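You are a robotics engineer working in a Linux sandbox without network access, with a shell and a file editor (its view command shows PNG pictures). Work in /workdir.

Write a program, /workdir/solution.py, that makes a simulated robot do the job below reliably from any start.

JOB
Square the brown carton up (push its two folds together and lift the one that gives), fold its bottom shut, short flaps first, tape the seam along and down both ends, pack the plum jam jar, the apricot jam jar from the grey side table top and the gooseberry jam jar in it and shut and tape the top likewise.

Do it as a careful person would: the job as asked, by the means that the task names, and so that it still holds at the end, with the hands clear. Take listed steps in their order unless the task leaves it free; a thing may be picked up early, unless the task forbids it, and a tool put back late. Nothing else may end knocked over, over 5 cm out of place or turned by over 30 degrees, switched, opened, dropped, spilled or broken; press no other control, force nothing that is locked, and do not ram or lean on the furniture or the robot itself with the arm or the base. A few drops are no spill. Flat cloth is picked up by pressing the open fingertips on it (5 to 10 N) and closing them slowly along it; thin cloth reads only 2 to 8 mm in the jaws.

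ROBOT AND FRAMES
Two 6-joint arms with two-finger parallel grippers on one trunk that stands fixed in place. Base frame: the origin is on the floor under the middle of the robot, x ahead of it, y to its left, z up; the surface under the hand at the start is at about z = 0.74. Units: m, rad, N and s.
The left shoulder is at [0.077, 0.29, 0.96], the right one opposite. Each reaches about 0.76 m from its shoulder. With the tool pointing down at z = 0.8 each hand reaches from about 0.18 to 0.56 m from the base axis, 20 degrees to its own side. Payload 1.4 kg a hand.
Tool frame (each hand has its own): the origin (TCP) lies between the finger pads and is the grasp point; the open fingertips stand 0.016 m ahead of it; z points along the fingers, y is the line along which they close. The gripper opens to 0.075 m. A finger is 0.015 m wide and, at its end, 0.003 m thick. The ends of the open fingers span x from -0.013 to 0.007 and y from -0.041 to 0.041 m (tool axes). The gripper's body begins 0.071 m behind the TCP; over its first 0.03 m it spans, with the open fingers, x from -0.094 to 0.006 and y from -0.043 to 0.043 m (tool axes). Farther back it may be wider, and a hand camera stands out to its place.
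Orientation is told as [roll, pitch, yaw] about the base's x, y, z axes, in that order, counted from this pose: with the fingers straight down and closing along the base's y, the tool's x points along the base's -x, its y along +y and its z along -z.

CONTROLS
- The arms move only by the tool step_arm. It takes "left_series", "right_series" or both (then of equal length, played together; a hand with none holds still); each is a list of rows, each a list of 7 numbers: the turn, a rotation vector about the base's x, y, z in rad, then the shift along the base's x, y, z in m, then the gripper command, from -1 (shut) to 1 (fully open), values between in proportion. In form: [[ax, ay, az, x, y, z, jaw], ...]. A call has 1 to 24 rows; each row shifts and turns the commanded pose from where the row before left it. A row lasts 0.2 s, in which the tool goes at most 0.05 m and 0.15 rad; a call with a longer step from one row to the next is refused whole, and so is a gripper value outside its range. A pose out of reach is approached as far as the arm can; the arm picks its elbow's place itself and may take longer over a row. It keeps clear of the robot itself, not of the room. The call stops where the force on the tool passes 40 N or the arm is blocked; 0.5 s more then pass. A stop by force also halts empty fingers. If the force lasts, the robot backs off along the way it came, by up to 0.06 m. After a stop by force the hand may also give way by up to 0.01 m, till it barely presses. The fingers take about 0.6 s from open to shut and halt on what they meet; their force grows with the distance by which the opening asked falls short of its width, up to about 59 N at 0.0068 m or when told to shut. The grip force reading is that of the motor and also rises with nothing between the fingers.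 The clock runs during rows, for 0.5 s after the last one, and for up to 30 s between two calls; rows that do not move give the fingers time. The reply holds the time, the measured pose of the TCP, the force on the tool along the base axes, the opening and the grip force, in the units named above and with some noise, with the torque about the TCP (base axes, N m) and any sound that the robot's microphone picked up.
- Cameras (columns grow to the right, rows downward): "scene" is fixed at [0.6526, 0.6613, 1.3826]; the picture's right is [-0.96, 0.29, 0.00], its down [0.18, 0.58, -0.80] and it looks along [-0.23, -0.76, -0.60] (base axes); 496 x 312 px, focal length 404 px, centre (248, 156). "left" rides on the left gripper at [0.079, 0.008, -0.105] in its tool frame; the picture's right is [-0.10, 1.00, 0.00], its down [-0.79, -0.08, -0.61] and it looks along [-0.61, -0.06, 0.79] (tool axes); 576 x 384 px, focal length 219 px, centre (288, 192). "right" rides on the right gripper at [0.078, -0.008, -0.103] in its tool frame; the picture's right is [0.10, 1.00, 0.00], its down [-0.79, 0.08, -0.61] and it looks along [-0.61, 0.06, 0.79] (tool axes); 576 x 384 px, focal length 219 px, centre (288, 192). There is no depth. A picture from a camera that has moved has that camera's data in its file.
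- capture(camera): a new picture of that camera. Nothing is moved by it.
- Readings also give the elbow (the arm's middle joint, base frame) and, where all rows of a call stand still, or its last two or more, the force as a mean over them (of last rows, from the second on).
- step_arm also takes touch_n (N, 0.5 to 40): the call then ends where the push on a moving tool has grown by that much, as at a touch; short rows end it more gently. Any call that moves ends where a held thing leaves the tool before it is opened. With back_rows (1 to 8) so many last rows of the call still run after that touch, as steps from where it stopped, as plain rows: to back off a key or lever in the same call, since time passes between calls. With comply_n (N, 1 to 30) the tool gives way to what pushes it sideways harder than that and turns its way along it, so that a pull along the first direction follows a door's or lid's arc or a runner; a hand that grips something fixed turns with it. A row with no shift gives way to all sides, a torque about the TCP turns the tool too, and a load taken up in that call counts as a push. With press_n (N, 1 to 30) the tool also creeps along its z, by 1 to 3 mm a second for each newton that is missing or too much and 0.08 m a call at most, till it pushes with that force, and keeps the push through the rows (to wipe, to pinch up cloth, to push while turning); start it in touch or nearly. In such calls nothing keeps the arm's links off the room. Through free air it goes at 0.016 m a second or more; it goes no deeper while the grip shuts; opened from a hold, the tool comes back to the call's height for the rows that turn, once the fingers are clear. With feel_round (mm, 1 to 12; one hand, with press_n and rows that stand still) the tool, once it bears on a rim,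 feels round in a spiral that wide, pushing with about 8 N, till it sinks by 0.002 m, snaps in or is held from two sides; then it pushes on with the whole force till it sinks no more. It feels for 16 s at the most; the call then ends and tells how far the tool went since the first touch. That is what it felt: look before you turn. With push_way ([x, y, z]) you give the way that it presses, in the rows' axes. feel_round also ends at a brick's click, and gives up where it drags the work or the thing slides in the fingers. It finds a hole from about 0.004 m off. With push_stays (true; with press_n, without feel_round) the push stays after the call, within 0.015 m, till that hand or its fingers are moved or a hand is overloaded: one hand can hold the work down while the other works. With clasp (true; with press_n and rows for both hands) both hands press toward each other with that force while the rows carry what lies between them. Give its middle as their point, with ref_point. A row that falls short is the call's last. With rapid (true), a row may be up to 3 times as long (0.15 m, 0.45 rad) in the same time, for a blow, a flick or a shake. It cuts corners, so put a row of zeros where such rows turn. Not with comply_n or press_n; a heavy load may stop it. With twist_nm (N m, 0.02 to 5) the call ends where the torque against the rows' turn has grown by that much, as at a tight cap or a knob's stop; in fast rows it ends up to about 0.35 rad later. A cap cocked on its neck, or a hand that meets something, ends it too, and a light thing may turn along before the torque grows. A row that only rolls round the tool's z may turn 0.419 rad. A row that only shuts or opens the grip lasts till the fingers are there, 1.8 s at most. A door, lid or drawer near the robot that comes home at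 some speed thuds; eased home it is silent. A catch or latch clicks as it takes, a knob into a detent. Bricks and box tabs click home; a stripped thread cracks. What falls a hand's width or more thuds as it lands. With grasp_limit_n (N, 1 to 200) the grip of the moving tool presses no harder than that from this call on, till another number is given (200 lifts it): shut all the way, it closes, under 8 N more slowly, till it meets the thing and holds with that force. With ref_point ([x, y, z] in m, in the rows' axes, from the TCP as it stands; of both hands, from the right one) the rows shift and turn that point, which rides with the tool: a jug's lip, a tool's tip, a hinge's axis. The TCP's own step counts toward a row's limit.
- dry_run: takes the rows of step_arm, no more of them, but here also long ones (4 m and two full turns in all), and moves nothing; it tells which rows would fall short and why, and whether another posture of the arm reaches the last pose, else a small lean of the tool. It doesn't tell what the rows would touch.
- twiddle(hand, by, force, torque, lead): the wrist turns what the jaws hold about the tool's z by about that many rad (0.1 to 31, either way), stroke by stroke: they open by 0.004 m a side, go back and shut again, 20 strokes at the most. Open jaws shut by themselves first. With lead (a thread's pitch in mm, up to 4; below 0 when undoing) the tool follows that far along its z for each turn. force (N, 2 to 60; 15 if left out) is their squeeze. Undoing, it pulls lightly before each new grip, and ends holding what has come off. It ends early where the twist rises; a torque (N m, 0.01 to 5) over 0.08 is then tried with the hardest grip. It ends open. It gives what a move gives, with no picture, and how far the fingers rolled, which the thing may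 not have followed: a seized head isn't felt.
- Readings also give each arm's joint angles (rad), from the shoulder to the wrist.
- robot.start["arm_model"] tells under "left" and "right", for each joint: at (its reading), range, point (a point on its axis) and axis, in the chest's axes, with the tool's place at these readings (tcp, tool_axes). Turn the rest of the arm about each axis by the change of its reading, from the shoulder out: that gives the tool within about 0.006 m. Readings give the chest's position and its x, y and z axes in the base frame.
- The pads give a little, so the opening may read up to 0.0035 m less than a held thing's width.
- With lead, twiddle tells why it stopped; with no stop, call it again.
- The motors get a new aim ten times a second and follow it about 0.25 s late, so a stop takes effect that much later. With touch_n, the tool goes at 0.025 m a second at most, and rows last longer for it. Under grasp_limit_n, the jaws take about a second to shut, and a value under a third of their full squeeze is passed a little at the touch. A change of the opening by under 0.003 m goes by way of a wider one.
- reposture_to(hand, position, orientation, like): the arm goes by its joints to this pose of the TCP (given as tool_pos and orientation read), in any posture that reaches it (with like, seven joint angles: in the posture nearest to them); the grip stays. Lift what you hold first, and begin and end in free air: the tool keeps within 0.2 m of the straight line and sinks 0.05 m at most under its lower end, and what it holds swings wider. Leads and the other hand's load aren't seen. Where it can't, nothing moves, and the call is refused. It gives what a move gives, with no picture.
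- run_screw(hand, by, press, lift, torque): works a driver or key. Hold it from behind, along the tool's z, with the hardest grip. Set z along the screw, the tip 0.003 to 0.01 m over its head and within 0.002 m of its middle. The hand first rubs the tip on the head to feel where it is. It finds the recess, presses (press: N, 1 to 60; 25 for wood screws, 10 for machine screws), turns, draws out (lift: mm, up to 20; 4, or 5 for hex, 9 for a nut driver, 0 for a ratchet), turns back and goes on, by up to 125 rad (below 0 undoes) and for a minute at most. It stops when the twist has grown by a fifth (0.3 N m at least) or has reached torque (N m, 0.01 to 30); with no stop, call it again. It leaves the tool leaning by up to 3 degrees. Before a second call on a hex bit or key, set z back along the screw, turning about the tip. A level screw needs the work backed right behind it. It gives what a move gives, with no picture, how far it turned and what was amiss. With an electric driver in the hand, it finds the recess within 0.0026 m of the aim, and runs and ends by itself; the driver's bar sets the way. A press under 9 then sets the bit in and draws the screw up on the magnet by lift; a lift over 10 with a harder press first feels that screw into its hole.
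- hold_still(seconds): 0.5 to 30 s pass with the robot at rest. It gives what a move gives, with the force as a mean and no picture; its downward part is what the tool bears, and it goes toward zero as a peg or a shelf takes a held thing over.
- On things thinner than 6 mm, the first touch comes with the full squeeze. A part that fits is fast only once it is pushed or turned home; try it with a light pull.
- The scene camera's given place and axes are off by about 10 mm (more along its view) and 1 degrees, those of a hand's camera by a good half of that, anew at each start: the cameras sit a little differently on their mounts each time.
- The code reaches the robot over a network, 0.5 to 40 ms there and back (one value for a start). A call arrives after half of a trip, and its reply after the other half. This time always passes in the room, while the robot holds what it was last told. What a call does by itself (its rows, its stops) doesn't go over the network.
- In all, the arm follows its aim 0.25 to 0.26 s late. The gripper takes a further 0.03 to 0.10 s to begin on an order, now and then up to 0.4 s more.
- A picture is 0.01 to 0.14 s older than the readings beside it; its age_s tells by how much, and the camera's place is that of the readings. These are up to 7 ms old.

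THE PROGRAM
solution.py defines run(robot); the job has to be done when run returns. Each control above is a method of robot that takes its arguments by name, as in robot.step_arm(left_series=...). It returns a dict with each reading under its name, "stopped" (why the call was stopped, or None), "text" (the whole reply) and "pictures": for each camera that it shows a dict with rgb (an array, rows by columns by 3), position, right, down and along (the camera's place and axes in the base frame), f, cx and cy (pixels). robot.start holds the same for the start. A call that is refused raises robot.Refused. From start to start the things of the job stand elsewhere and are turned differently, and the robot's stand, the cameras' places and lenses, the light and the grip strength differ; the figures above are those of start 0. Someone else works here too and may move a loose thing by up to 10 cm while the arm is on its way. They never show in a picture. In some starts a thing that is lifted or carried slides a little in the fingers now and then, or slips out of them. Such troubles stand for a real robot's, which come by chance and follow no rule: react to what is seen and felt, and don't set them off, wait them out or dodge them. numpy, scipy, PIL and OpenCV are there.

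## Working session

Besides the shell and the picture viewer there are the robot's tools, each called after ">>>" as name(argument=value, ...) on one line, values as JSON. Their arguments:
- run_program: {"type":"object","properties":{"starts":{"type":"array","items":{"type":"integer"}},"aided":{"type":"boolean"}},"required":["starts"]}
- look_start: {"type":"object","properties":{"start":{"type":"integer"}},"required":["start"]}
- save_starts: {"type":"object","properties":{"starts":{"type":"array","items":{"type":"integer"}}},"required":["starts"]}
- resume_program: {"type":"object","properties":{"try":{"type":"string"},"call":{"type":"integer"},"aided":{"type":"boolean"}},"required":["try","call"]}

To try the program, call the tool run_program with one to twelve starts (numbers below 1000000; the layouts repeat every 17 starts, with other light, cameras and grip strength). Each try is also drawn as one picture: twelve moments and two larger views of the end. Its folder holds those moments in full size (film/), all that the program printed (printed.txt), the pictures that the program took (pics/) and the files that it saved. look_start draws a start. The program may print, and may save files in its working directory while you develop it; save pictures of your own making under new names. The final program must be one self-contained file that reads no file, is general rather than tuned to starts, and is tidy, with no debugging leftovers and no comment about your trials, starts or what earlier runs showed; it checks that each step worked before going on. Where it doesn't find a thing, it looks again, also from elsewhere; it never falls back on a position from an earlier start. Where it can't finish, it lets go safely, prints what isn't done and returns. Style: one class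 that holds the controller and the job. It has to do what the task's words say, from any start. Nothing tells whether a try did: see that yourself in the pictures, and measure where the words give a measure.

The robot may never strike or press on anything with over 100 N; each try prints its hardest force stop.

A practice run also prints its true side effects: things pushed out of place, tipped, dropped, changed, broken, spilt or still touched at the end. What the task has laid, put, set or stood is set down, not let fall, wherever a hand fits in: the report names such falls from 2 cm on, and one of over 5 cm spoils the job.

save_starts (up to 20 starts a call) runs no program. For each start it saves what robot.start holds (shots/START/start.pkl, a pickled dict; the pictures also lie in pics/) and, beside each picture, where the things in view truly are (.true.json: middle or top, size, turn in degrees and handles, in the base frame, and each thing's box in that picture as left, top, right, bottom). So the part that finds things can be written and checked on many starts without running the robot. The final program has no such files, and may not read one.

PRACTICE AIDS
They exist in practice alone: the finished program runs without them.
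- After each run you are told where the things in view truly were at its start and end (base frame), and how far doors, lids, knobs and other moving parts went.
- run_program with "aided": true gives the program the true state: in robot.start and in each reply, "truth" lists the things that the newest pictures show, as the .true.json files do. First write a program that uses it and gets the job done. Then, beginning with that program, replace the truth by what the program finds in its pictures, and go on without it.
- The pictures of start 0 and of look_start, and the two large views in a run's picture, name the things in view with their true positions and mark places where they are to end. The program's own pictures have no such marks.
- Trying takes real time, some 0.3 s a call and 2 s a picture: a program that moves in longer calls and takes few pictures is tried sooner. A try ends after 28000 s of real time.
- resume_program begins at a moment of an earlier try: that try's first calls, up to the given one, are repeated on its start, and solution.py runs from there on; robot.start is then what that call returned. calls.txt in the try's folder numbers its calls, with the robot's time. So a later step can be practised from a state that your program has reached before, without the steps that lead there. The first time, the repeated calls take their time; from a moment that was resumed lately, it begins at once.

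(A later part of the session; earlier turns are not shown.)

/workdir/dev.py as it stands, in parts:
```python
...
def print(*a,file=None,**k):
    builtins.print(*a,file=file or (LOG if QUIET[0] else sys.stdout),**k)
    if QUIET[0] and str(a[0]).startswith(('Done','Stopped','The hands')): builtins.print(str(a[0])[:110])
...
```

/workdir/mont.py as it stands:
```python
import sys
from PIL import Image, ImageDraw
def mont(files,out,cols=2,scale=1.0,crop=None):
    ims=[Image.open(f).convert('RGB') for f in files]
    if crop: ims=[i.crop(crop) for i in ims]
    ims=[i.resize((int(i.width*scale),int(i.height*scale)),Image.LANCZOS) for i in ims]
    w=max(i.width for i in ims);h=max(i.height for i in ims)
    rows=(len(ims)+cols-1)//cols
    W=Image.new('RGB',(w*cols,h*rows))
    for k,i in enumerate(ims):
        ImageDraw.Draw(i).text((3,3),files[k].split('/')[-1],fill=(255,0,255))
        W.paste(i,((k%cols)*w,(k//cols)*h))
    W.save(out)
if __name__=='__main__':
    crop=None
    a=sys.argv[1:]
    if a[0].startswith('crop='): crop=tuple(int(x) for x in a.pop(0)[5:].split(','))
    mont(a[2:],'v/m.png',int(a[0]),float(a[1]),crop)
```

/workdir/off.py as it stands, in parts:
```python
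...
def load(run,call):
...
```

```bash
cd /workdir && sed -n 415,462p runs/081_start22/calls.txt | cut -c1-150; ls runs/081_start22 | tr '\n' ' ' | cut -c1-1500; ls runs/081_start22/pics | tail -70 | grep png | tr '\n' ' '; cat vw.py | head -30
```

```text
415 735.2 s step_arm
416 737.6 s step_arm
417 739.1 s step_arm
418 740.6 s step_arm
419 744.8 s step_arm
420 746.3 s step_arm
421 750.0 s step_arm
422 752.1 s step_arm
423 753.3 s step_arm
424 758.6 s step_arm
425 763.6 s step_arm
426 765.1 s step_arm
427 766.5 s step_arm
428 769.4 s step_arm
429 772.0 s step_arm
430 772.7 s step_arm
431 775.3 s step_arm
432 777.4 s step_arm
433 779.6 s step_arm
434 780.9 s step_arm
435 783.2 s step_arm
436 784.8 s step_arm
437 788.7 s step_arm
438 793.5 s step_arm
439 793.5 s capture
440 794.7 s step_arm
441 796.4 s step_arm
442 798.6 s step_arm
443 804.2 s step_arm
444 806.9 s step_arm
445 809.2 s step_arm
446 810.2 s step_arm
447 811.7 s step_arm
448 813.1 s step_arm
449 817.5 s step_arm
450 818.2 s step_arm
451 818.2 s capture
452 822.5 s step_arm
453 823.2 s step_arm
454 823.2 s capture
455 827.7 s step_arm
456 828.4 s step_arm
457 828.4 s capture
458 829.8 s step_arm
459 832.9 s step_arm
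460 837.9 s step_arm
461 838.6 s step_arm
462 838.6 s capture
calls.txt ck_1002_1744.2.pkl ck_1053_1806.1.pkl ck_1076_1851.3.pkl ck_1083_1871.7.pkl ck_1089_1883.3.pkl ck_1101_1918.1.pkl ck_1108_1930.9.pkl ck_206_364.4.pkl ck_260_455.6.pkl ck_279_496.7.pkl ck_309_534.5.pkl ck_352_645.6.pkl ck_396_701.7.pkl ck_419_744.8.pkl ck_426_765.1.pkl ck_432_777.4.pkl ck_458_829.8.pkl ck_503_882.7.pkl ck_525_923.4.pkl ck_532_942.7.pkl ck_538_954.8.pkl ck_564_1005.7.pkl ck_613_1061.1.pkl ck_633_1100.5.pkl ck_640_1120.3.pkl ck_646_1132.4.pkl ck_659_1168.4.pkl ck_666_1179.4.pkl ck_709_1261.0.pkl ck_70_146.4.pkl ck_748_1332.2.pkl ck_789_1405.4.pkl ck_824_1465.2.pkl ck_831_1474.6.pkl ck_861_1512.9.pkl ck_888_1576.4.pkl ck_89_174.6.pkl ck_961_1666.4.pkl film film.png log.txt pics printed.txt solution.py view_0004.pkl view_0007.pkl view_0010.pkl view_0013.pkl view_0016.pkl view_0020.pkl view_0023.pkl view_0026.pkl view_0031.pkl view_0034.pkl view_0037.pkl view_0040.pkl view_0043.pkl view_0046.pkl view_0049.pkl view_0052.pkl view_0055.pkl view_0058.pkl view_0061.pkl view_0064.pkl view_0068.pkl view_0073.pkl view_0079.pkl view_0088.pkl view_0094.pkl view_0099.pkl view_0104.pkl view_0108.pkl view_0111.pkl view_0122.pkl view_0126.pkl view_0138.pkl view_0143.pkl view_0155.pkl view_0160.pkl view_0170.pkl view_0173.pkl view_0177.pkl view_0186.pkl view_0189.pkl view_0193.pkl view_0202.pkl view_0205.pkl view_0209.pkl view_0219.pkl view_0256.pkl view_0259.pkl view_0264.pkl view_0275.pkl view_0278.pkl view_0283.pkl view_0305.pkl view_0308.pkl view_0327.pkl view_0330.
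612_right.png 618_right.png 659_right.png 662_right.png 666_right.png 714_left.png 717_right.png 725_right.png 738_left.png 741_right.png 746_right.png 757_left.png 761_right.png 768_right.png 783_right.png 787_right.png 807_left.png 810_left.png 812_right.png 823_left.png 828_right.png 849_right.png 862_right.png 866_right.png 883_left.png 886_right.png 891_left.png 914_left.png 917_right.png 938_left.png 942_right.png 945_right.png 949_left.png 955_right.png 979_left.png import sys,pickle,glob,cv2,numpy as np
run='/workdir/runs/'+sys.argv[1]; out=[]
for c in sys.argv[2:]:
    d=pickle.load(open('%s/view_%04d.pkl'%(run,int(c)),'rb')); fn='/tmp/%s_%s.png'%(c,d['view']['name']); cv2.imwrite(fn,d['view']['rgb'][...,::-1]); out.append(fn)
print(' '.join(out))
```

```bash
cd /workdir && ls runs/081_start22/view_04*.pkl runs/081_start22/view_05*.pkl | xargs -n1 basename | tr '\n' ' '; python mont.py 2 1 $(python vw.py 081_start22 439 451 454 457); sed -n 28,40p <(awk '/^steady/{n++} n>=1 && n<=3' runs/081_start22/log.txt | sed -n 1,50p) | cut -c1-200
```

```text
view_0439.pkl view_0451.pkl view_0454.pkl view_0457.pkl view_0462.pkl view_0499.pkl view_0502.pkl view_0506.pkl view_0545.pkl view_0557.pkl view_0560.pkl view_0563.pkl view_0569.pkl [434] 115 -55 roller (119.6,-1.3,-56.6) a 59 F (-0.7,-0.8,-0.7) left (54,-67,-42) (0.9,-0.6,-9.7)
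[435] 148 -30 roller (150.9,0.9,-31.0) a 59 F (-1.0,-2.0,-1.5) left (54,-67,-42) (0.9,-0.6,-9.8)
Trying again: the tape was cut on the way.
!438 the tape was cut on the way @tape_seam<shut_and_tape
     bb:90 fb:90 lb:90 lw:87 rb:91 | F (-4,-1,-3) -50.0 90 
     fit 0.943
[454]      carton True moved (0,1,0) y (0.00,0.00,-1.00) open 87.4 fb:90 lb:87 bb:89 rb:90
     truth 11 res 1.1 moved (-2,-4,1) (0.0,-0.1,0.8) open 87.3 fb:90 lb:90 bb:90 rb:91
[457]      gun True (0.98,0.88) err(2,2,0) 1.1 tilt 0
CK overfolded call 458 t 830 cpu 61
stroke left ('back', 'bottom') (0.0,0.8,-1.0)
stroke right ('front', 'bottom') (0.6,0.2,1.0)
     confirm the carton right 19924 0.05
```

View /workdir/v/m.png

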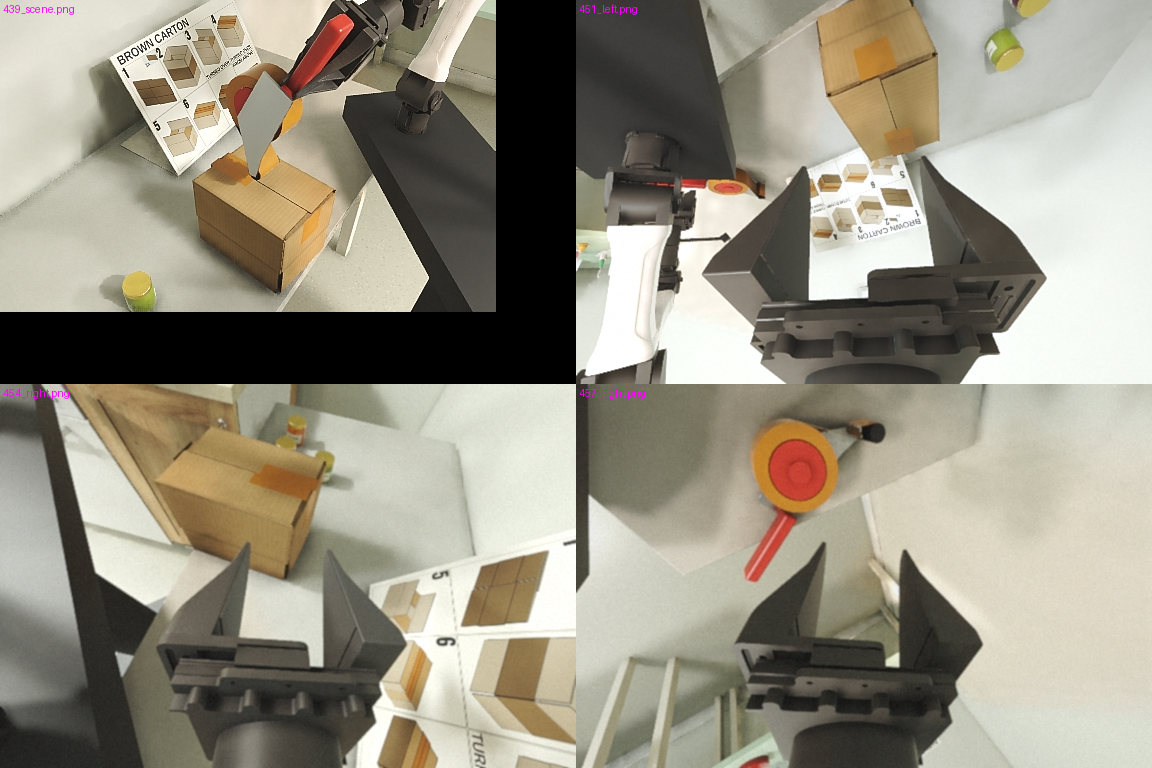

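```bash
cd /workdir && cat dev.py | sed -n 1,200p | cut -c1-240
```

```text
import traceback,glob,pickle,os,sys,time,json
open('/workdir/all.py','w').write(''.join(open(_f).read() for _f in sorted(glob.glob('/workdir/src/*.py'))))
exec(compile(open('/workdir/all.py').read(),'/workdir/all.py','exec'))
LOG=open('log.txt','w',buffering=1)
np.set_printoptions(precision=4,suppress=True,linewidth=170)
import builtins
QUIET=[False]; SPY=[False]
def print(*a,file=None,**k):
    builtins.print(*a,file=file or (LOG if QUIET[0] else sys.stdout),**k)
    if QUIET[0] and str(a[0]).startswith(('Done','Stopped','The hands')): builtins.print(str(a[0])[:110])
def say(*a):
    builtins.print(*a); builtins.print(*a,file=LOG)
def f(v,d=0): return '('+','.join('%.*f'%(d,x+0.) for x in np.round(v,d))+')'
class Spy:
    def __init__(s,robot): s._r=robot; s.start=robot.start; s.Refused=robot.Refused; s.n=0; s.last=None; s.T={}; s.seen=[]; s.note(robot.start)
    def note(s,r):
        if r.get('truth'): s.seen=[t['name'].replace('brown carton ','') for t in r['truth']]; s.T.update(zip(s.seen,r['truth']))
    def __getattr__(s,k):
        def call(**kw):
            r=getattr(s._r,k)(**kw); s.n+=1; s.last=k; s.note(r)
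            for l in r['text'].split('\n'):
                if 'out of reach' in l or 'sound' in l or 'heard' in l: print('   [%d] %s'%(s.n,l[:200]))
            if r.get('stopped'): print('   [%d] STOP %s'%(s.n,r['stopped'][:160]))
            return r
        return call
class Dev(CartonPacker):
    def __init__(s,robot,run=None,call=None):
        spy=Spy(robot); t=robot.start['t']
        if t>0:
            for fn in sorted(glob.glob('/workdir/runs/*/ck_*_%.1f.pkl'%t if run is None else '/workdir/runs/%s*/ck_%d_*.pkl'%(run,call)),reverse=True):
                d,n,T,rp=pickle.load(open(fn,'rb'))
                if np.abs(np.array(rp['right_tool_pos']+rp['left_tool_pos'])-(list(robot.start['right_tool_pos'])+list(robot.start['left_tool_pos']))).max()<(0.0015 if run is None else 0.02): break
            else: raise RuntimeError('no checkpoint')
            s.jars={}; s.square=False; s.packed=set(); s.idle=set(); s.heard=set(); s.lens={h:dict(name=h,f=219.,centre=vec(288,192)) for h in HANDS}; s.__dict__.update(d); s.robot=spy; spy.n=n; spy.T={**T,**spy.T}; s.reply=robot.start; s.o
        else: super().__init__(spy)
    first=0; upto=None
    def steps(s): return super().steps()[s.first:s.upto]
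    def send(s,goals):
        try: super().send(goals)
        except Unfinished:
            for h in goals: print('      gaps',h,{n:int(g*1000) for n,g in s.gaps(h,s.joints(h),other=s.joints(OTHER[h])).items() if g<0.05},f(s.joints(h),2))
            raise
    def choose(s,what,hand,p,R,cost,width=0.0,enough=0.02,**o):
        sc,i=s.best(hand,p,R,cost,width,enough,**o)
        if i is None:
            q=s.posture(hand,p,np.broadcast_to(R,p.shape+(3,))); m=joint_margin(q); ok=np.nonzero(m.min(1)>0.03)[0]
            print('  no choice',hand,'feasible per column',(m>0.03).sum(0),'all',len(ok),'of',len(m))
            if len(ok):
                ok=ok[::len(ok)//300+1]; g=s.gaps(hand,q[ok],width=width,**o); k=np.minimum.reduce(list(g.values())).min(1).argmax()
                print('   best room',{n:f(x[k]*1000) for n,x in g.items() if x[k].min()<0.005})
            else:
                k=m.min(1).argmax(); print('   best',f(m[k],2),f(q[k,m[k].argmin()],2))
            raise Unfinished(what+' is out of reach')
        return i
    def route(s,hand,goal,width,ignore=()):
        r=super().route(hand,goal,width,ignore)
        if r is None:
            for q in (s.aim[hand],goal): print('   no route',hand,f(true_pose(hand,q,s.errors[hand])[0],3),f(q,2),{n:int(g*1000) for n,g in s.gaps(hand,q,width,ignore).items() if g<0.04})
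        return r
    def rebuild(s):
        e=s.edge; s.note_leaflet(*s.leaflet); s.note_edge(*e); s.note_gun(*s.gun)
        for n,p in s.jars.items(): s.note_jar(n,p)
        for v in s.held.values():
            if v: v['obstacle']=s.obstacles.get(v['name']) if v['obstacle'] else None
        s.obstacles={k:v for k,v in s.obstacles.items() if k in getattr(s,'okeys',s.obstacles)}
    def ck(s,name):
        name={'finding':'found','squaring':'squared','standing':'standing','shutting':'taped','looking':'packed'}.get(name.split()[0]) or ('gun' if 'gun' in name else 'flipped' if 'over' in name.split() else name.split()[2] if 'packing' in 
        d={k:v for k,v in s.__dict__.items() if k not in ('robot','reply','obstacles','held')}
        d['held']={h:v and {**v,'obstacle':bool(v['obstacle'])} for h,v in s.held.items()}; d['okeys']=list(s.obstacles)
        if s.robot.last!='step_arm': s.stay(1)
        pickle.dump((d,s.robot.n,s.robot.T,{k:list(s.reply[k]) for k in ('right_tool_pos','left_tool_pos')}),open('ck_%d_%.1f.pkl'%(s.robot.n,s.reply['t']),'wb')); print('CK',name,'call',s.robot.n,'t %.0f cpu %.0f'%(s.reply['t'],time.proces
    def trouble(s,e):
        t='!%d %s @%s'%(s.robot.n,str(e)[:70],'<'.join(x.name for x in traceback.extract_tb(e.__traceback__)[:0:-1] if x.name not in ('<lambda>','send','play','go','persist'))); print(t); s.cks=getattr(s,'cks',[])+['\n'+t+'\n']
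        if s.robot.T: s.look('scene'); s.state()
    def spot_gun(s,views):
        ok=super().spot_gun(views); o='     gun %s %s'%(ok,f(np.array(s.sure),2))
        if 'red tape gun' in s.robot.seen and s.gun is not None:
            p,A=s.truth_gun(); o+=' err%s %.1f tilt %s'%(f((s.gun[0]-p)*1000),rotvec(s.gun[1]@A.T)[2]*57.3,s.robot.T['red tape gun']['tilt'])
        print('[%d]'%s.robot.n,o); return ok
    def spot_jar(s,name,views):
        s.sure=(0,0); ok=super().spot_jar(name,views); o='     jar %s %s %s'%(name,ok,f(np.array(s.sure),2)); t=s.robot.T.get(name+' jam jar')
        if t and name in s.jars: o+=' err%s tilt %s %s'%(f((s.jars[name]-s.cal(t['centre'])+0.031*UP)*1000),t.get('tilt'),'' if t['name'] in s.robot.seen else 'old')
        print('[%d]'%s.robot.n,o); return ok
    def spot_carton(s,views):
        was=s.middle(); ok=super().spot_carton(views)
        print('[%d]'%s.robot.n,'     carton',ok,'moved',f((s.middle()-was)*1000),'y',f(s.axes[:,1],2),'open %.1f'%np.degrees(s.opening),' '.join('%s%s:%d'%(k[0][0],k[1][0],np.degrees(x)) for k,x in s.flaps.items() if abs(x)>0.03)); s.compar
    def compare(s):
        if sum(n.endswith(('flap','wall')) for n in s.robot.seen)<3: return
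        keep=s.origin,s.axes,s.opening,dict(s.flaps); s.truth_carton(); s.origin,s.axes,s.opening,s.flaps=keep
    def calibrate(s,views,**k):
        n=super().calibrate(views,**k)
        if 'inside' in s.robot.T:
            o,a=s.truth_flat(); s.gauge=(s.axes@a.T,s.origin-s.axes@a.T@o); print('gauge',f((s.origin-o)*1000,1),f(rotvec(s.axes@a.T)*1000))
        return n
    def spot_leaflet(s,views):
        ok=super().spot_leaflet(views); t=s.robot.T.get('carton leaflet')
        if t: M=turn(UP*np.radians(t['yaw'])); print('     leaflet err',f((s.leaflet[0]-s.cal(vec(*t['centre'][:2],.74)-0.0965*M[:,1]))@M*1000),'%.1f'%(rotvec(s.leaflet[1]@M.T)[2]*57.3))
        return ok
    def truth_obstacles(s):
        T=s.robot.T
        for n,t in T.items():
            if 'jar' in n and (n in s.robot.seen or n.split()[0] not in s.jars): s.note_jar(n.split()[0],s.cal(t['centre'])-0.031*UP)
        for n,p in s.jars.items(): s.note_jar(n,p)
        if not any(s.held.values()):
            if 'red tape gun' in s.robot.seen or ('red tape gun' in T and getattr(s,'gun',None) is None): s.note_gun(*s.truth_gun())
            elif getattr(s,'gun',None) is not None: s.note_gun(*s.gun)
        if 'carton leaflet' in T:
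            t=T['carton leaflet']; M=s.gauge[0]@turn(UP*np.radians(t['yaw'])); p=s.cal(vec(*t['centre'][:2],.74)); s.note_leaflet(p-0.0965*M[:,1],M)
    def look(s,name):
        v=super().look(name); st=[x.name for x in traceback.extract_stack()[-5:-1]]
        pickle.dump(dict(view={k:x for k,x in v.items() if k not in('warm','grey','hue','strength','evidence')},T=s.robot.T,seen=s.robot.seen,gauge=s.gauge,stack=st,
             state={k:getattr(s,k,None) for k in ('origin','axes','opening','flaps','gun','jars','errors','mount','aim','leaflet','jaw','square')},held={h:x and x['name'] for h,x in s.held.items()}),open('view_%04d.pkl'%s.robot.n,'wb'))
        return v
    def truth_flat(s):
        t=s.robot.T['inside']; u=heading(np.radians(t['yaw']+180)); v=np.cross(u,UP)
        return vec(*t['top'][:2],.74)+0.042*v,np.column_stack([u,v,UP])
    def loc(s,p): return (p-s.origin)@s.axes
    def show(s,*hands,pt=None):
        o='[%d]'%s.robot.n; pt0=pt
        for h in hands:
            pt=s.working_point(h) if pt0 is None else pt0
            p,R=s.pose(h); a,Ra=s.aimed(h)
            o+=' |%s tip%s e%s r%.0f F%s w%.1f'%(h[0],f(s.loc(p+R@pt)*1000,1),f((p+R@pt-a-Ra@pt)@s.axes*1000,1),np.linalg.norm(rotvec(R@Ra.T))*57.3,f(s.exerted(h,pt)@s.axes,1),s.width(h)*1000)
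        print(o)
    def state(s):
        if not s.robot.T or s.origin is None: return
        T=s.robot.T; o=' '.join('%s%s:%d'%(n[0],n.split()[1][0],T[n]['now']) for n in sorted(s.robot.seen) if 'now' in T[n] and abs(T[n]['now'])>1.5 and not n.startswith(('back wall','right wall')))
        t=T.get('brown carton',{}); print('    ',o,'| F',f((s.loc(s.cal(t.get('centre',(0,0,0))))-(0,0,0.002))*1000),t.get('yaw'),t.get('tilt'),'' if 'brown carton' in s.robot.seen else 'old')
    gauge=(np.eye(3),np.zeros(3))
    def cal(s,p): return s.gauge[0]@np.array(p,float)+s.gauge[1]
    def truth_carton(s):
        """Carton pose, opening and flaps from the newest true state."""
        T=s.robot.T; names=[n for n in s.robot.seen if n.endswith(('flap','wall')) or n=='brown carton']
        key=lambda n:'front' if n=='brown carton' else n.split()[0] if n.endswith('wall') else tuple(n.split()[:2])
        for n in names:
            if n.endswith('flap'): s.flaps[key(n)]=np.radians(T[n]['now'])
            if n.endswith('wall'): s.opening=np.radians(180-T[n]['now'] if 'back' in n else T[n]['now'])
        P=carton_panels(s.opening,s.flaps); a=[];b=[]
        for n in names:
            o,A,lo,hi=P[key(n)]; a.append(o+A@(lo+hi)/2); b.append(s.cal(T[n]['centre']))
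        a,b=np.array(a),np.array(b); U,S,V=np.linalg.svd((b-b.mean(0)).T@(a-a.mean(0))); M=U@np.diag([1,1,-np.linalg.det(U@V)])@V
        o=b.mean(0)-M@a.mean(0); print('     truth',len(a),'res %.1f'%(np.abs(a@M.T+o-b).max()*1000),'moved',f((o-s.origin)*1000),f(rotvec(M@s.axes.T)*57.3,1),'open %.1f'%np.degrees(s.opening),' '.join('%s%s:%d'%(k[0][0],k[1][0],np.degrees(
        s.origin,s.axes=o,M
    def spy(s,cam='scene'):
        if SPY[0] and s.robot.T: s.look(cam); s.compare()
    def probe(s,names):
        if not SPY[0]: return
        s.robot.capture(camera='scene'); s.robot.capture(camera='left') if SPY[0]>1 else 0
        keep=s.origin,s.axes,s.opening,dict(s.flaps); T=s.robot.T; o=''
        import io,contextlib
        s.truth_carton()
        for h,n in names.items():
            p,R=s.pose(h); c,A=s.panel(n); w=s.width(h); t=[(p+R@(TIP+k*Y*w/2)-c)@A for k in (-1,1)]; t.sort(key=lambda x:x[2])
            o+='  %s flap %.0f outer%s inner%s w%.0f give%s'%(h[0],np.degrees(s.flaps.get(n,0)),f(t[0]*1000),f(t[1]*1000),w*1000,f(s.give(h)*1000))
        print('      ',o); s.origin,s.axes,s.opening,s.flaps=keep
    def truth_gun(s):
        t=s.robot.T['red tape gun']; g=getattr(s,'gauge',(np.eye(3),0)); return g[0]@vec(*t['centre'])+g[1],g[0]@turn(UP*np.radians(t['yaw']))
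    def gunstate(s):
        t=s.robot.T['red tape gun']; print('     gun',f(np.array(t['centre'])*1000),t['yaw'],t['tilt'],t.get('handles'),'' if 'red tape gun' in s.robot.seen else 'old')
    def give(s,h):
        return (solve_arm(h,*s.sent[h])-s.joints(h))
    def peek(s,h,target,want,dist=(0.16,0.26)):
        P,R,q=s.viewpoints(h,target,dist,count=30000,steep=-0.1)
        d=unit(P+R@s.mount[h][0]-target); i=(d@unit(want)).argmax(); print('peek from',f(d[i],2))
        s.travel(h,P[i],R[i]); return s.look(h)
class Taper:
    def __init__(t,s,*a): t.s=s; t.top,t.way=a or s.seam(); t.B=np.column_stack([t.way,np.cross(UP,t.way),UP]); t.a=1.68
    def rep(t,tag):
        s=t.s; p,R=s.pose('right'); q=p+R@s.held['right']['point']-t.top; F=s.exerted('right'); pl,Rl=s.pose('left'); X=R@GUN_IN_TOOL[:,0]@t.B
        print('[%d]'%s.robot.n,tag,'roller',f(q@t.B*1000,1),'a %.0f'%np.degrees(np.arctan2(-X[2],-X[0])),'F',f(F@t.B,1),'left',f((pl+Rl@TIP-t.top)@t.B*1000),f(s.exerted('left')@t.B,1))
    def to(t,x,z,F=None,step=0.005,a=None,rest=0):
        s=t.s; t.a=t.a if a is None else np.radians(a)
        s.go(right=[s.gun_pose(t.top+x*t.way+z*UP,t.way,t.a)],step=step,swing=0.05,pushes=None if F is None else {'right':F[0]*t.way+F[1]*UP},rest=rest); t.rep('%d %d'%(x*1000,z*1000))
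```

```bash
cd /workdir && cat > t43.py <<'EOF'
import pickle,glob,sys,numpy as np
for r in sys.argv[1:]:
    last=None
    for fn in sorted(glob.glob('/workdir/runs/%s/view_*.pkl'%r)):
        d=pickle.load(open(fn,'rb'))
        if 'red tape gun' in d['seen']:
            t=d['T']['red tape gun']; cur=(tuple(np.round(np.array(t['centre'])*1000)),t['yaw'],t.get('tilt'))
            if cur!=last: print(r,fn[-8:-4],d['held']['right'],cur)
            last=cur
EOF
python t43.py 081_start22 081_start32 081_start21 081_start24 2>&1 | sed 's/np.float64//g'; sed -n 1,120p src/b_things.py
```

```text
081_start22 0004 None (((110.0), (-567.0), (769.0)), -39.0, 0)
081_start22 0088 None (((77.0), (-610.0), (769.0)), -13.0, 0)
081_start22 0439 gun (((421.0), (-115.0), (1113.0)), -47.0, 92)
081_start22 0451 None (((84.0), (-614.0), (769.0)), -11.0, 0)
081_start22 0545 gun (((420.0), (-116.0), (1108.0)), -41.0, 93)
081_start22 0557 None (((89.0), (-616.0), (769.0)), -9.0, 0)
081_start22 0662 None (((88.0), (-611.0), (769.0)), -7.0, 0)
081_start22 0982 gun (((572.0), (-286.0), (966.0)), 92.0, 96)
081_start22 0995 None (((97.0), (-620.0), (769.0)), -6.0, 0)
081_start22 1104 None (((104.0), (-626.0), (769.0)), -5.0, 0)
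081_start32 0004 None (((139.0), (-442.0), (769.0)), -50.0, 0)
081_start32 0101 None (((168.0), (-519.0), (769.0)), -16.0, 0)
081_start32 0406 gun (((396.0), (-75.0), (1106.0)), -46.0, 90)
081_start32 0418 None (((174.0), (-523.0), (769.0)), -17.0, 0)
081_start32 0437 None (((176.0), (-534.0), (769.0)), -1.0, 0)
081_start32 0526 gun (((406.0), (-69.0), (1110.0)), -35.0, 92)
081_start32 0538 None (((186.0), (-545.0), (769.0)), -1.0, 0)
081_start32 0644 None (((192.0), (-547.0), (769.0)), -1.0, 0)
081_start32 1007 None (((190.0), (-545.0), (769.0)), -1.0, 0)
081_start21 0005 None (((198.0), (-443.0), (769.0)), -40.0, 0)
081_start21 0088 None (((194.0), (-505.0), (769.0)), -1.0, 0)
081_start21 0399 None (((201.0), (-511.0), (769.0)), 0.0, 0)
081_start21 0753 None (((207.0), (-514.0), (769.0)), 1.0, 0)
081_start24 0005 None (((166.0), (-475.0), (769.0)), -39.0, 0)
081_start24 0089 None (((159.0), (-523.0), (769.0)), -6.0, 0)
081_start24 0404 None (((158.0), (-520.0), (769.0)), -6.0, 0)
081_start24 0755 None (((160.0), (-518.0), (769.0)), -6.0, 0)


# ---------------------------------------------------------------- the carton

LONG, SHORT, DEEP, CARD, FLAP = 0.2, 0.14, 0.096, 0.004, 0.07
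FLAT, SQUARE, SPRINGBACK = np.radians(2), np.radians(87.5), 0.57
WALLS = ('front', 'left', 'back', 'right')


def carton_panels(opening, flaps=None):
    """Panels by name as (origin, axes, low, high), in the frame of the front wall's outer face:
    x along the wall, y toward the top flaps, z into the carton. Flaps are named by wall and end."""
    rise = SHORT * vec(-np.cos(opening), 0, np.sin(opening))
    corners = [vec(-LONG / 2, 0, CARD), vec(LONG / 2, 0, CARD)]
    corners += [corners[1] + rise, corners[0] + rise]
    panels = {}
    for i, wall in enumerate(WALLS):
        a, b = corners[i], corners[(i + 1) % 4]
        along, half = unit(b - a), np.linalg.norm(b - a) / 2
        inward = vec(-along[2], 0, along[0])
        panels[wall] = ((a + b) / 2, np.column_stack([along, Y, inward]),
                        vec(-half, -DEEP / 2, -CARD), vec(half, DEEP / 2, 0))
        crease, inset = (DEEP / 2 - CARD, 0.004) if i % 2 else (DEEP / 2, 0.003)
        for end, s in (('bottom', -1), ('top', 1)):
            angle = np.asarray((flaps or {}).get((wall, end), 0.0))[..., None]
            out = s * Y * np.cos(angle) + inward * np.sin(angle)
            face = inward * np.cos(angle) - s * Y * np.sin(angle)
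            panels[wall, end] = ((a + b) / 2 + s * crease * Y - inward * CARD / 2, np.stack([along + 0 * out, out, face], -1),
                                 vec(inset - half, 0, -CARD / 2), vec(half - inset, FLAP, CARD / 2))
    return panels


def carton_pieces(opening, flaps):
    """The eight corners of each panel."""
    ends = np.array(list(product((0, 1), repeat=3)))
    return np.array([origin + np.where(ends, high, low) @ axes.T for origin, axes, low, high in carton_panels(opening, flaps).values()])


def flat_marks():
    """Points on the rim and the slots of the flat carton's upper layer, with the outward direction at each."""
    def top(u):
        return 2 * CARD + min(LONG / 2 - u, SHORT) * FLAT
    edges = [((-0.24, -0.044), (-0.24, 0.044), -X, False), ((0.1, -0.042), (0.1, 0.042), X, False)]
    for s in (-1, 1):
        edges += [((-0.235, s * 0.118), (-0.045, s * 0.118), s * Y, False),
                  ((-0.237, s * 0.052), (-0.237, s * 0.116), -X, False),
                  ((0.096, s * 0.052), (0.096, s * 0.11), X, False),
                  ((-0.043, s * 0.052), (-0.043, s * 0.116), X, True),
                  ((-0.036, s * 0.052), (-0.036, s * 0.11), -X, True)]
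    marks = [((u, v, top(u)), outward, slot) for a, b, outward, slot in edges
             for u, v in np.linspace(a, b, int(np.linalg.norm(np.subtract(a, b)) / 0.005))]
    return [np.array(column) for column in zip(*marks)]


# ---------------------------------------------------------------- the tape gun

# The gun's axes: x from the handle to the nose, y toward the roll, z up as it lies.
ROLL, ROLLER, ROLLER_RADIUS = vec(0.035, 0.007, 0), vec(0.142, -0.05, 0), 0.012
GUN_BALLS = np.array([(*(ROLL + 0.028 * heading(a)), 0.031) for a in np.arange(6) * np.pi / 3]
                     + [(*(ROLLER + z * UP), 0.014) for z in (-0.016, 0.016)] + [(0.11, -0.04, 0, 0.026)]
                     + [(x, -0.018, 0, 0.019) for x in (-0.138, -0.11, -0.08, -0.05)])
GUN_GRIP, GUN_IN_TOOL = vec(-0.042, -0.018, -0.006), np.diag([1.0, -1, -1])
GUN_LEVEL = TABLE + 0.029
RED_PARTS = (disc(ROLL + 0.025 * UP, 0.037), np.transpose(grid((-0.152, -0.028), (-0.029, -0.007), (-0.016, 0.016))))


def gun_distance(Q):
    return np.minimum.reduce([post_distance(Q, ROLL, 0.055, 0.029), box_distance(Q, vec(-0.153, -0.03, -0.03), vec(0, -0.006, 0.019)),
                              box_distance(Q, vec(0.08, -0.062, -0.03), vec(0.154, -0.02, 0.027))])


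# ---------------------------------------------------------------- the leaflet

# Its axes: x along its foot, y away from the robot, z up, from the middle of its foot.
COUNTER, LEAFLET_WIDTH, LEAFLET_RISE = 0.9, 0.42, vec(0, 0.161, 0.265)

DRAWINGS = np.array([(x, *(s * unit(LEAFLET_RISE))[1:]) for x0, s0, w, h in (
    (-0.157, 0.197, 0.032, 0.015), (-0.055, 0.198, 0.034, 0.008), (0.15, 0.246, 0.024, 0.008), (-0.052, 0.094, 0.022, 0.007),
    (0.049, 0.076, 0.035, 0.017), (0.151, 0.07, 0.038, 0.025)) for x, s in product(x0 + vec(-w, 0, w), s0 + vec(-h, h))])
PAPER = np.array([(x, *(s * unit(LEAFLET_RISE))[1:]) for x, s in product(np.linspace(-0.2, 0.2, 9), (0.016, 0.137, 0.284))])


def counter_distance(Q):
    """Distance from the counter, which stands against the table's near edge. Q counts from where its face meets that edge."""
    return box_distance(Q, vec(-2, -2, -1), vec(0.008, 0, COUNTER - TABLE + 0.006))


def leaflet_distance(Q):
    """Distance from the leaflet with its stand, and from the wall behind."""
    board = np.maximum.reduce([np.abs(Q[..., 0]) - LEAFLET_WIDTH / 2, Q[..., 2] - LEAFLET_RISE[2], Q @ unit(np.cross(X, LEAFLET_RISE))])
    return np.minimum(board, 0.2 - Q[..., 1])


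# ---------------------------------------------------------------- the jars

JARS = ('plum', 'apricot', 'gooseberry')
JAR_RADIUS, JAR_HEIGHT, LID_RADIUS, LID_HEIGHT = 0.0255, 0.062, 0.024, 0.012

# Ways to hold a jar: the lean of the fingers, the height of the grip and how far it is short of the middle.
HOLDS = ((0.0, 0.045, 0), (0.4, 0.043, 0), (0.7, 0.04, 0), (0.9, 0.04, 0), (1.05, 0.045, 0.002),
         (1.15, 0.055, 0.005), (1.15, 0.055, 0.012), (1.15, 0.055, 0.019))

# Places in the carton, in the order of packing: along the seam, across it, and the way the hand's camera points.
# They leave one end free, so that its flap can be folded deep.
SLOTS = ((0.068, 0.014, 0.0), (0.0, 0.014, 0.0), (0.041, -0.04, np.pi / 2))


# ---------------------------------------------------------------- pictures

# Colours against a picture's own grey: the range of hue (degrees) and the least strength.
COLOURS = {'card': (35, 72, 0.22), 'red': (-6, 22, 0.42), 'lid': (71, 87, 0.28),
           'plum': (-45, -8, 0.22), 'apricot': (33, 72, 0.6), 'gooseberry': (89, 110, 0.3)}


def coloured(view):
    """The view with each pixel's warmth, grey level, hue and strength of colour."""
    rgb = cv2.GaussianBlur(view['rgb'].astype(np.float32), (0, 0), 0.5)
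    tint = -np.diff(np.log(rgb + 4), axis=2)
    pale = (rgb.min(2) > 80) & (rgb.max(2) < 250) & (np.abs(tint) < (0.15, 0.3)).all(2)
    tint -= np.median(tint[pale], 0) if pale.any() else 0
```

```bash
cd /workdir && for s in 26 27 30; do echo == $s; grep -E "^move|^pack|jar (goose|plum|apri)|Trying|^CK (plum|apri|goose|flipped)|no choice" runs/081_start$s/log.txt | awk '/CK flipped/{p=1} p' | cut -c1-150 | head -42; done
```

```text
== 26
CK flipped call 409 t 766 cpu 57
pack plum 0.056
move plum right (0.9, 0.04, 0) (0.608,0.067,0.743) (0.400,-0.377,0.740) L (0.10,-0.13,0.00)
[413]      jar plum True (1.00,0.42) err(0,3,3) tilt 0 
[426]      jar plum True (1.00,0.42) err(10,-2,4) tilt 0 
[430]      jar plum True (1.00,0.42) err(0,1,0) tilt 0 
CK plum call 443 t 828 cpu 60
pack apricot 0.056
move apricot right (0.9, 0.04, 0) (0.670,-0.013,0.743) (0.400,-0.377,0.740) L (0.10,-0.13,0.00)
[447]      jar apricot True (1.00,0.42) err(0,2,4) tilt 0 
[460]      jar apricot True (1.00,0.42) err(10,-1,5) tilt 0 
[464]      jar apricot True (1.00,0.42) err(2,0,-2) tilt 0 
CK apricot call 477 t 886 cpu 63
pack gooseberry 0.056
move gooseberry right (0.9, 0.04, 0) (0.722,-0.113,0.745) (0.417,-0.395,0.740) L (0.10,-0.10,0.00)
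[481]      jar gooseberry True (1.00,0.42) err(0,-1,5) tilt 0 
Trying again: the gooseberry jar has been moved.
[493]      jar gooseberry False (0.00,0.00) err(0,-1,5) tilt 0 
[499]      jar gooseberry True (2.00,0.42) err(-3,-3,2) tilt 0 
pack gooseberry 0.056
move gooseberry right (0.9, 0.04, 0) (0.723,-0.113,0.742) (0.417,-0.395,0.740) L (0.10,-0.10,0.00)
[503]      jar gooseberry True (1.00,0.42) err(3,3,3) tilt 0 
Trying again: the gooseberry jar has been moved.
[515]      jar gooseberry True (0.75,0.12) err(-1,2,0) tilt 0 
pack gooseberry 0.056
move gooseberry right (0.9, 0.04, 0) (0.724,-0.108,0.740) (0.417,-0.395,0.740) L (0.10,-0.10,0.00)
[519]      jar gooseberry True (1.00,0.42) err(-1,-2,5) tilt 0 
Trying again: the gooseberry jar has been moved.
[531]      jar gooseberry True (1.00,0.42) err(13,5,1) tilt 0 
pack gooseberry 0.056
move gooseberry right (1.05, 0.045, 0.002) (0.738,-0.105,0.741) (0.417,-0.395,0.740) L (0.10,-0.10,0.00)
[535]      jar gooseberry True (1.00,0.42) err(-1,1,4) tilt 0 
[538]      jar gooseberry True (1.00,0.42) err(3,1,3) tilt 0 
[551]      jar gooseberry True (1.00,0.42) err(6,-2,3) tilt 0 
[555]      jar gooseberry True (1.00,0.42) err(1,-1,0) tilt 0 
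CK gooseberry call 567 t 1026 cpu 75
== 27
CK flipped call 434 t 796 cpu 59
pack plum 0.056
move plum right (0.9, 0.04, 0) (0.617,0.033,0.746) (0.395,-0.381,0.740) L (0.02,-0.18,0.00)
[439]      jar plum True (1.00,0.42) err(6,0,4) tilt 0 
[452]      jar plum True (1.00,0.42) err(5,-1,3) tilt 0 
[457]      jar plum True (1.00,0.42) err(0,-1,0) tilt 0 
CK plum call 470 t 864 cpu 62
pack apricot 0.056
move apricot right (0.9, 0.04, 0) (0.676,-0.053,0.744) (0.395,-0.381,0.740) L (0.02,-0.18,0.00)
[474]      jar apricot True (1.00,0.42) err(4,2,4) tilt 0 
[486]      jar apricot True (1.00,0.42) err(4,-2,4) tilt 0 
[490]      jar apricot True (1.00,0.42) err(1,-1,-2) tilt 0 
CK apricot call 502 t 922 cpu 65
pack gooseberry 0.056
move gooseberry right (1.15, 0.055, 0.005) (0.745,-0.175,0.745) (0.449,-0.433,0.740) L (0.02,-0.10,0.00)
[506]      jar gooseberry True (1.00,0.42) err(4,0,4) tilt 0 
Trying again: the gooseberry jar has been moved.
[518]      jar gooseberry False (0.00,0.00) err(4,0,4) tilt 0 
[524]      jar gooseberry True (2.00,0.42) err(1,1,0) tilt 0 
pack gooseberry 0.056
move gooseberry right (1.15, 0.055, 0.012) (0.750,-0.172,0.740) (0.467,-0.415,0.740) L (-0.01,-0.10,0.00)
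[529]      jar gooseberry True (1.00,0.42) err(7,4,3) tilt 0 
Trying again: the gooseberry jar has been moved.
[541]      jar gooseberry True (0.75,0.27) err(1,-2,0) tilt 0 
pack gooseberry 0.056
move gooseberry right (1.15, 0.055, 0.012) (0.750,-0.176,0.740) (0.467,-0.415,0.740) L (-0.01,-0.10,0.00)
[545]      jar gooseberry True (1.00,0.42) err(5,2,3) tilt 0 
[561]      jar gooseberry True (1.00,0.42) err(6,-2,4) tilt 0 
[565]      jar gooseberry True (1.00,0.42) err(2,0,-2) tilt 0 
CK gooseberry call 580 t 1045 cpu 73
== 30
CK flipped call 416 t 790 cpu 61
pack plum 0.056
[420]      jar plum True (1.00,0.42) err(0,-2,0) tilt 0 
CK plum call 436 t 826 cpu 62
pack apricot 0.056
move apricot right (0.9, 0.04, 0) (0.677,-0.035,0.745) (0.446,-0.408,0.740) L (-0.01,-0.12,0.00)
[440]      jar apricot True (1.00,0.42) err(1,-1,5) tilt 0 
[454]      jar apricot True (1.00,0.42) err(-6,2,6) tilt 0 
[458]      jar apricot True (1.00,0.42) err(0,1,0) tilt 0 
CK apricot call 474 t 887 cpu 65
pack gooseberry 0.056
move gooseberry right (1.15, 0.055, 0.019) (0.759,-0.169,0.739) (0.481,-0.408,0.740) L (-0.03,-0.10,0.00)
[478]      jar gooseberry True (1.00,0.42) err(6,9,2) tilt 0 
Trying again: the gooseberry jar has been moved.
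[491]      jar gooseberry False (0.00,0.00) err(6,9,2) tilt 0 
[497]      jar gooseberry True (2.00,0.42) err(1,4,-3) tilt 0 
pack gooseberry 0.056
move gooseberry right (1.15, 0.055, 0.019) (0.759,-0.169,0.737) (0.481,-0.408,0.740) L (-0.03,-0.10,0.00)
[502]      jar gooseberry True (1.00,0.42) err(11,12,1) tilt 0 
Trying again: the gooseberry jar has been moved.
[514]      jar gooseberry True (0.75,0.42) err(3,0,0) tilt 0 
pack gooseberry 0.056
move gooseberry right (1.15, 0.055, 0.019) (0.761,-0.172,0.740) (0.481,-0.408,0.740) L (-0.03,-0.10,0.00)
[518]      jar gooseberry True (1.00,0.42) err(5,9,2) tilt 0 
Trying again: the gooseberry jar has been moved.
[531]      jar gooseberry False (0.00,0.00) err(5,9,2) tilt 0 
[538]      jar gooseberry True (2.00,0.42) err(1,3,-2) tilt 0 
pack gooseberry 0.056
move gooseberry right (1.15, 0.055, 0.019) (0.759,-0.169,0.738) (0.481,-0.408,0.740) L (-0.03,-0.10,0.00)
[542]      jar gooseberry True (1.00,0.42) err(6,5,2) tilt 0 
Trying again: the gooseberry jar has been moved.
[554]      jar gooseberry True (0.53,0.42) err(11,3,0) tilt 0 
pack gooseberry 0.056
move gooseberry right (1.15, 0.055, 0.005) (0.769,-0.170,0.740) (0.481,-0.408,0.740) L (-0.03,-0.10,0.00)
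[558]      jar gooseberry True (1.00,0.42) err(2,3,3) tilt 0 
[574]      jar gooseberry True (1.00,0.42) err(9,-1,0) tilt 0 
[578]      jar gooseberry True (1.00,0.42) err(1,-1,0) tilt 0 
CK gooseberry call 592 t 1078 cpu 75
```

```bash
cd /workdir && sed -n 260,484p src/c_motion.py | grep -v "^\s*$" | sed -n 1,125p
```

```text
        start = self.aim[hand]
        ends = self.gaps(hand, np.array([start, goal]), width, ignore)
        def advance(a, b, wanted):
            q = np.linspace(a, b, int(np.abs(b - a).max() / 0.04) + 2)
            near = [np.abs(q - end).max(1) * 2 * wanted - 0.002 for end in (start, goal)]
            free = np.all([gap >= np.minimum(wanted, np.minimum(ends[name][0] + near[0], ends[name][1] + near[1]))
                           for name, gap in self.gaps(hand, q, width, ignore).items()], 0)
            return b if free.all() else q[max(free.argmin() - 2, 0)]
        def grow(tree, target, wanted):
            way = min(tree, key=lambda way: np.abs(way[-1] - target).max())
            reached = advance(way[-1], target, wanted)
            if np.abs(reached - way[-1]).max() > 0.05:
                tree.append(way + [reached])
            return way + [reached]
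        def shorten(way, wanted):
            way = way[:1] + [q for a, b in zip(way, way[1:]) for q in np.linspace(a, b, int(np.abs(b - a).max() / 0.2) + 2)[1:]]
            stops = [0]
            while stops[-1] < len(way) - 1:
                stops.append(next(k for k in range(len(way) - 1, stops[-1], -1)
                                  if k == stops[-1] + 1 or advance(way[stops[-1]], way[k], wanted) is way[k]))
            return [way[k] for k in stops]
        trees, target = [[[start]], [[goal]]], start
        for attempt in range(3000):
            side, wanted, spread = attempt % 2, 0.025 if attempt < 200 else 0.012 if attempt < 1000 else 0.006, self.random.uniform(0.1, 0.7)
            if attempt:
                base = trees[side][self.random.integers(len(trees[side]))][-1]
                target = base + self.random.uniform(0, 0.5) * ((goal, start)[side] - base)
                p = true_pose(hand, target, self.errors[hand])[0] + spread * (self.random.normal(size=3) * 0.12 + 0.2 * UP)
                target = self.posture(hand, p, true_pose(hand, target + 0.4 * spread * self.random.normal(size=6), self.errors[hand])[1])
                if joint_margin(target) < 0.03 or p[2] > 1.1:
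                    continue
            out = grow(trees[side], target, wanted)
            back = grow(trees[1 - side], out[-1], wanted)
            if back[-1] is out[-1]:
                way = (out + back[-2::-1])[::1 - 2 * side]
                for _ in range(4 if attempt else 0):
                    way = shorten(way, wanted)[::-1]
                return way[1:]
        return None
    def travel(self, hand, p, R, jaw=None, ignore=()):
        """Bring a hand to a pose through free air. The other hand makes way if it is idle."""
        jaw, goal = self.jaw[hand] if jaw is None else jaw, self.posture(hand, p, R)
        self.idle.discard(hand)
        if OTHER[hand] in self.idle and self.gaps(hand, goal, 0.075)['arm'] < 0.025:
            self.park(OTHER[hand])
        if jaw < self.jaw[hand] - 0.6:
            self.stay(2, jaws={hand: jaw})
        width = self.width(hand) if self.held[hand] else max(self.width(hand), (jaw + 1) * 0.0375)
        stops = self.route(hand, goal, width, ignore)
        if stops is None and OTHER[hand] in self.idle:
            self.park(OTHER[hand])
            stops = self.route(hand, goal, width, ignore)
        if stops is None:
            raise Unfinished(f'the {hand} arm finds no free way')
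        track, pace = [], 0.07 if self.held[hand] else 0.1
        for a, b in zip([self.aim[hand]] + stops, stops):
            track += list(np.linspace(a, b, int(np.abs(b - a).max() / pace) + 2)[1:])
        if len(track) > 2:
            track[-1:] = [0.35 * track[-2] + 0.65 * track[-1], 0.1 * track[-2] + 0.9 * track[-1], track[-1]]
        self.play({hand: track}, {hand: jaw})
    def best(self, hand, p, R, cost, width=0.0, enough=0.02, **options):
        """Of candidates (rows), each a series of poses (columns), the one with most reach and room at least cost:
        its score and its number, which is None if there is none."""
        q = self.posture(hand, p, np.broadcast_to(R, p.shape + (3,)))
        margin = joint_margin(q).min(1)
        score = 2 * np.minimum(margin, 0.3) - cost
        order = [i for i in np.argsort(-score) if margin[i] > 0.03]
        best = (-np.inf, None)
        for first in range(0, len(order), 100):
            batch = np.array(order[first:first + 100])
            if score[batch[0]] + 1 < best[0]:
                break
            room = self.room(hand, q[batch], width=width, **options).min(1)
            total = np.where(room > -0.003, score[batch] + np.where(room > 0, np.minimum(room / enough, 1), 500 * room - 1), -np.inf)
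            best = max(best, (total.max(), batch[total.argmax()]), key=lambda b: b[0])
        return best
    def choose(self, what, *candidates, **options):
        i = self.best(*candidates, **options)[1]
        if i is None:
            raise Unfinished(f'{what} is out of reach')
        return i
    def park(self, hand):
        self.travel(hand, vec(0.27, -0.42 * SIDE[hand], 0.99), frame(-UP, x=-X))
    # ------------------------------------------------------------ looking
    @staticmethod
    def raw_view(reply, name):
        picture = reply['pictures'][name]
        left, _, right = np.linalg.svd(np.column_stack([picture[k] for k in ('right', 'down', 'along')]))
        return {'name': name, 'rgb': np.asarray(picture['rgb']), 'place': np.array(picture['position'], float),
                'axes': left @ right, 'f': picture['f'], 'centre': vec(picture['cx'], picture['cy'])}
    def placed(self, view, errors):
        """The view with its camera where it truly is, given its arm's errors."""
        p, R = true_pose(view['name'], view['q'], errors)
        place, axes = self.mount[view['name']]
        return {**view, 'place': p + R @ (place + errors[6:9]), 'axes': R @ turn(errors[9:12]) @ axes,
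                'f': view['lens'] * (1 + errors[22])}
    def look(self, name):
        if name in HANDS:
            self.play({name: [self.aim[name]]})
        view = coloured(self.raw_view(self.robot.capture(camera=name), name))
        if name not in HANDS:
            return self.unmasked(view)
        place, axes = self.mount[name]
        R = view['axes'] @ axes.T
        view.update(q=solve_arm(name, view['place'] - R @ place, R), width=self.width(name), lens=view['f'])
        return self.unmasked(self.placed(view, self.errors[name]))
    def viewpoints(self, hand, target, distances, count=3000, steep=0.5):
        """Tool poses, in reach and in free air, from which the hand's camera has the target in its clear half."""
        draw = self.random.uniform
        R = leaning(draw(-np.pi, np.pi, count), 1.4 * np.sqrt(draw(0, 1, count)), draw(-np.pi, np.pi, count))
        sight = spin(R, unit(np.stack([draw(-0.35, -0.15, count), draw(-0.3, 0.3, count), np.ones(count)], 1)))
        p = target - sight * draw(*distances, count)[:, None] - R @ self.mount[hand][0]
        q = self.posture(hand, p, R)
        good = np.nonzero((joint_margin(q) > 0.12) & (sight[:, 2] < -steep))[0][:count // 12]
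        good = good[self.room(hand, q[good], width=0.075) > 0.03]
        return p[good], R[good], q[good]
    def flat_edges(self, view, origin, axes, reach):
        """Marks of the flat carton that show in a view: their numbers, where they show and their normals."""
        points, outward, slot = flat_marks()
        pixels, normals = edge_normals(view, origin + points @ axes.T, np.cross(UP, outward) @ axes.T, outward @ axes.T)
        found, drop = steepest_drop(view['warm'], pixels, normals, reach)
        inside, outside = sample(view['warm'], found - 2 * normals), sample(view['grey'], found + 3.5 * normals)
        good = in_sight(view, pixels) & (drop > 0.12 * inside) & (inside > 35) & np.where(slot, reach < 4, outside > 70)
        return np.nonzero(good)[0], (found - 0.55 * normals)[good], normals[good]
    def calibrate(self, views, reaches=(24, 12, 6, 3, 2)):
```

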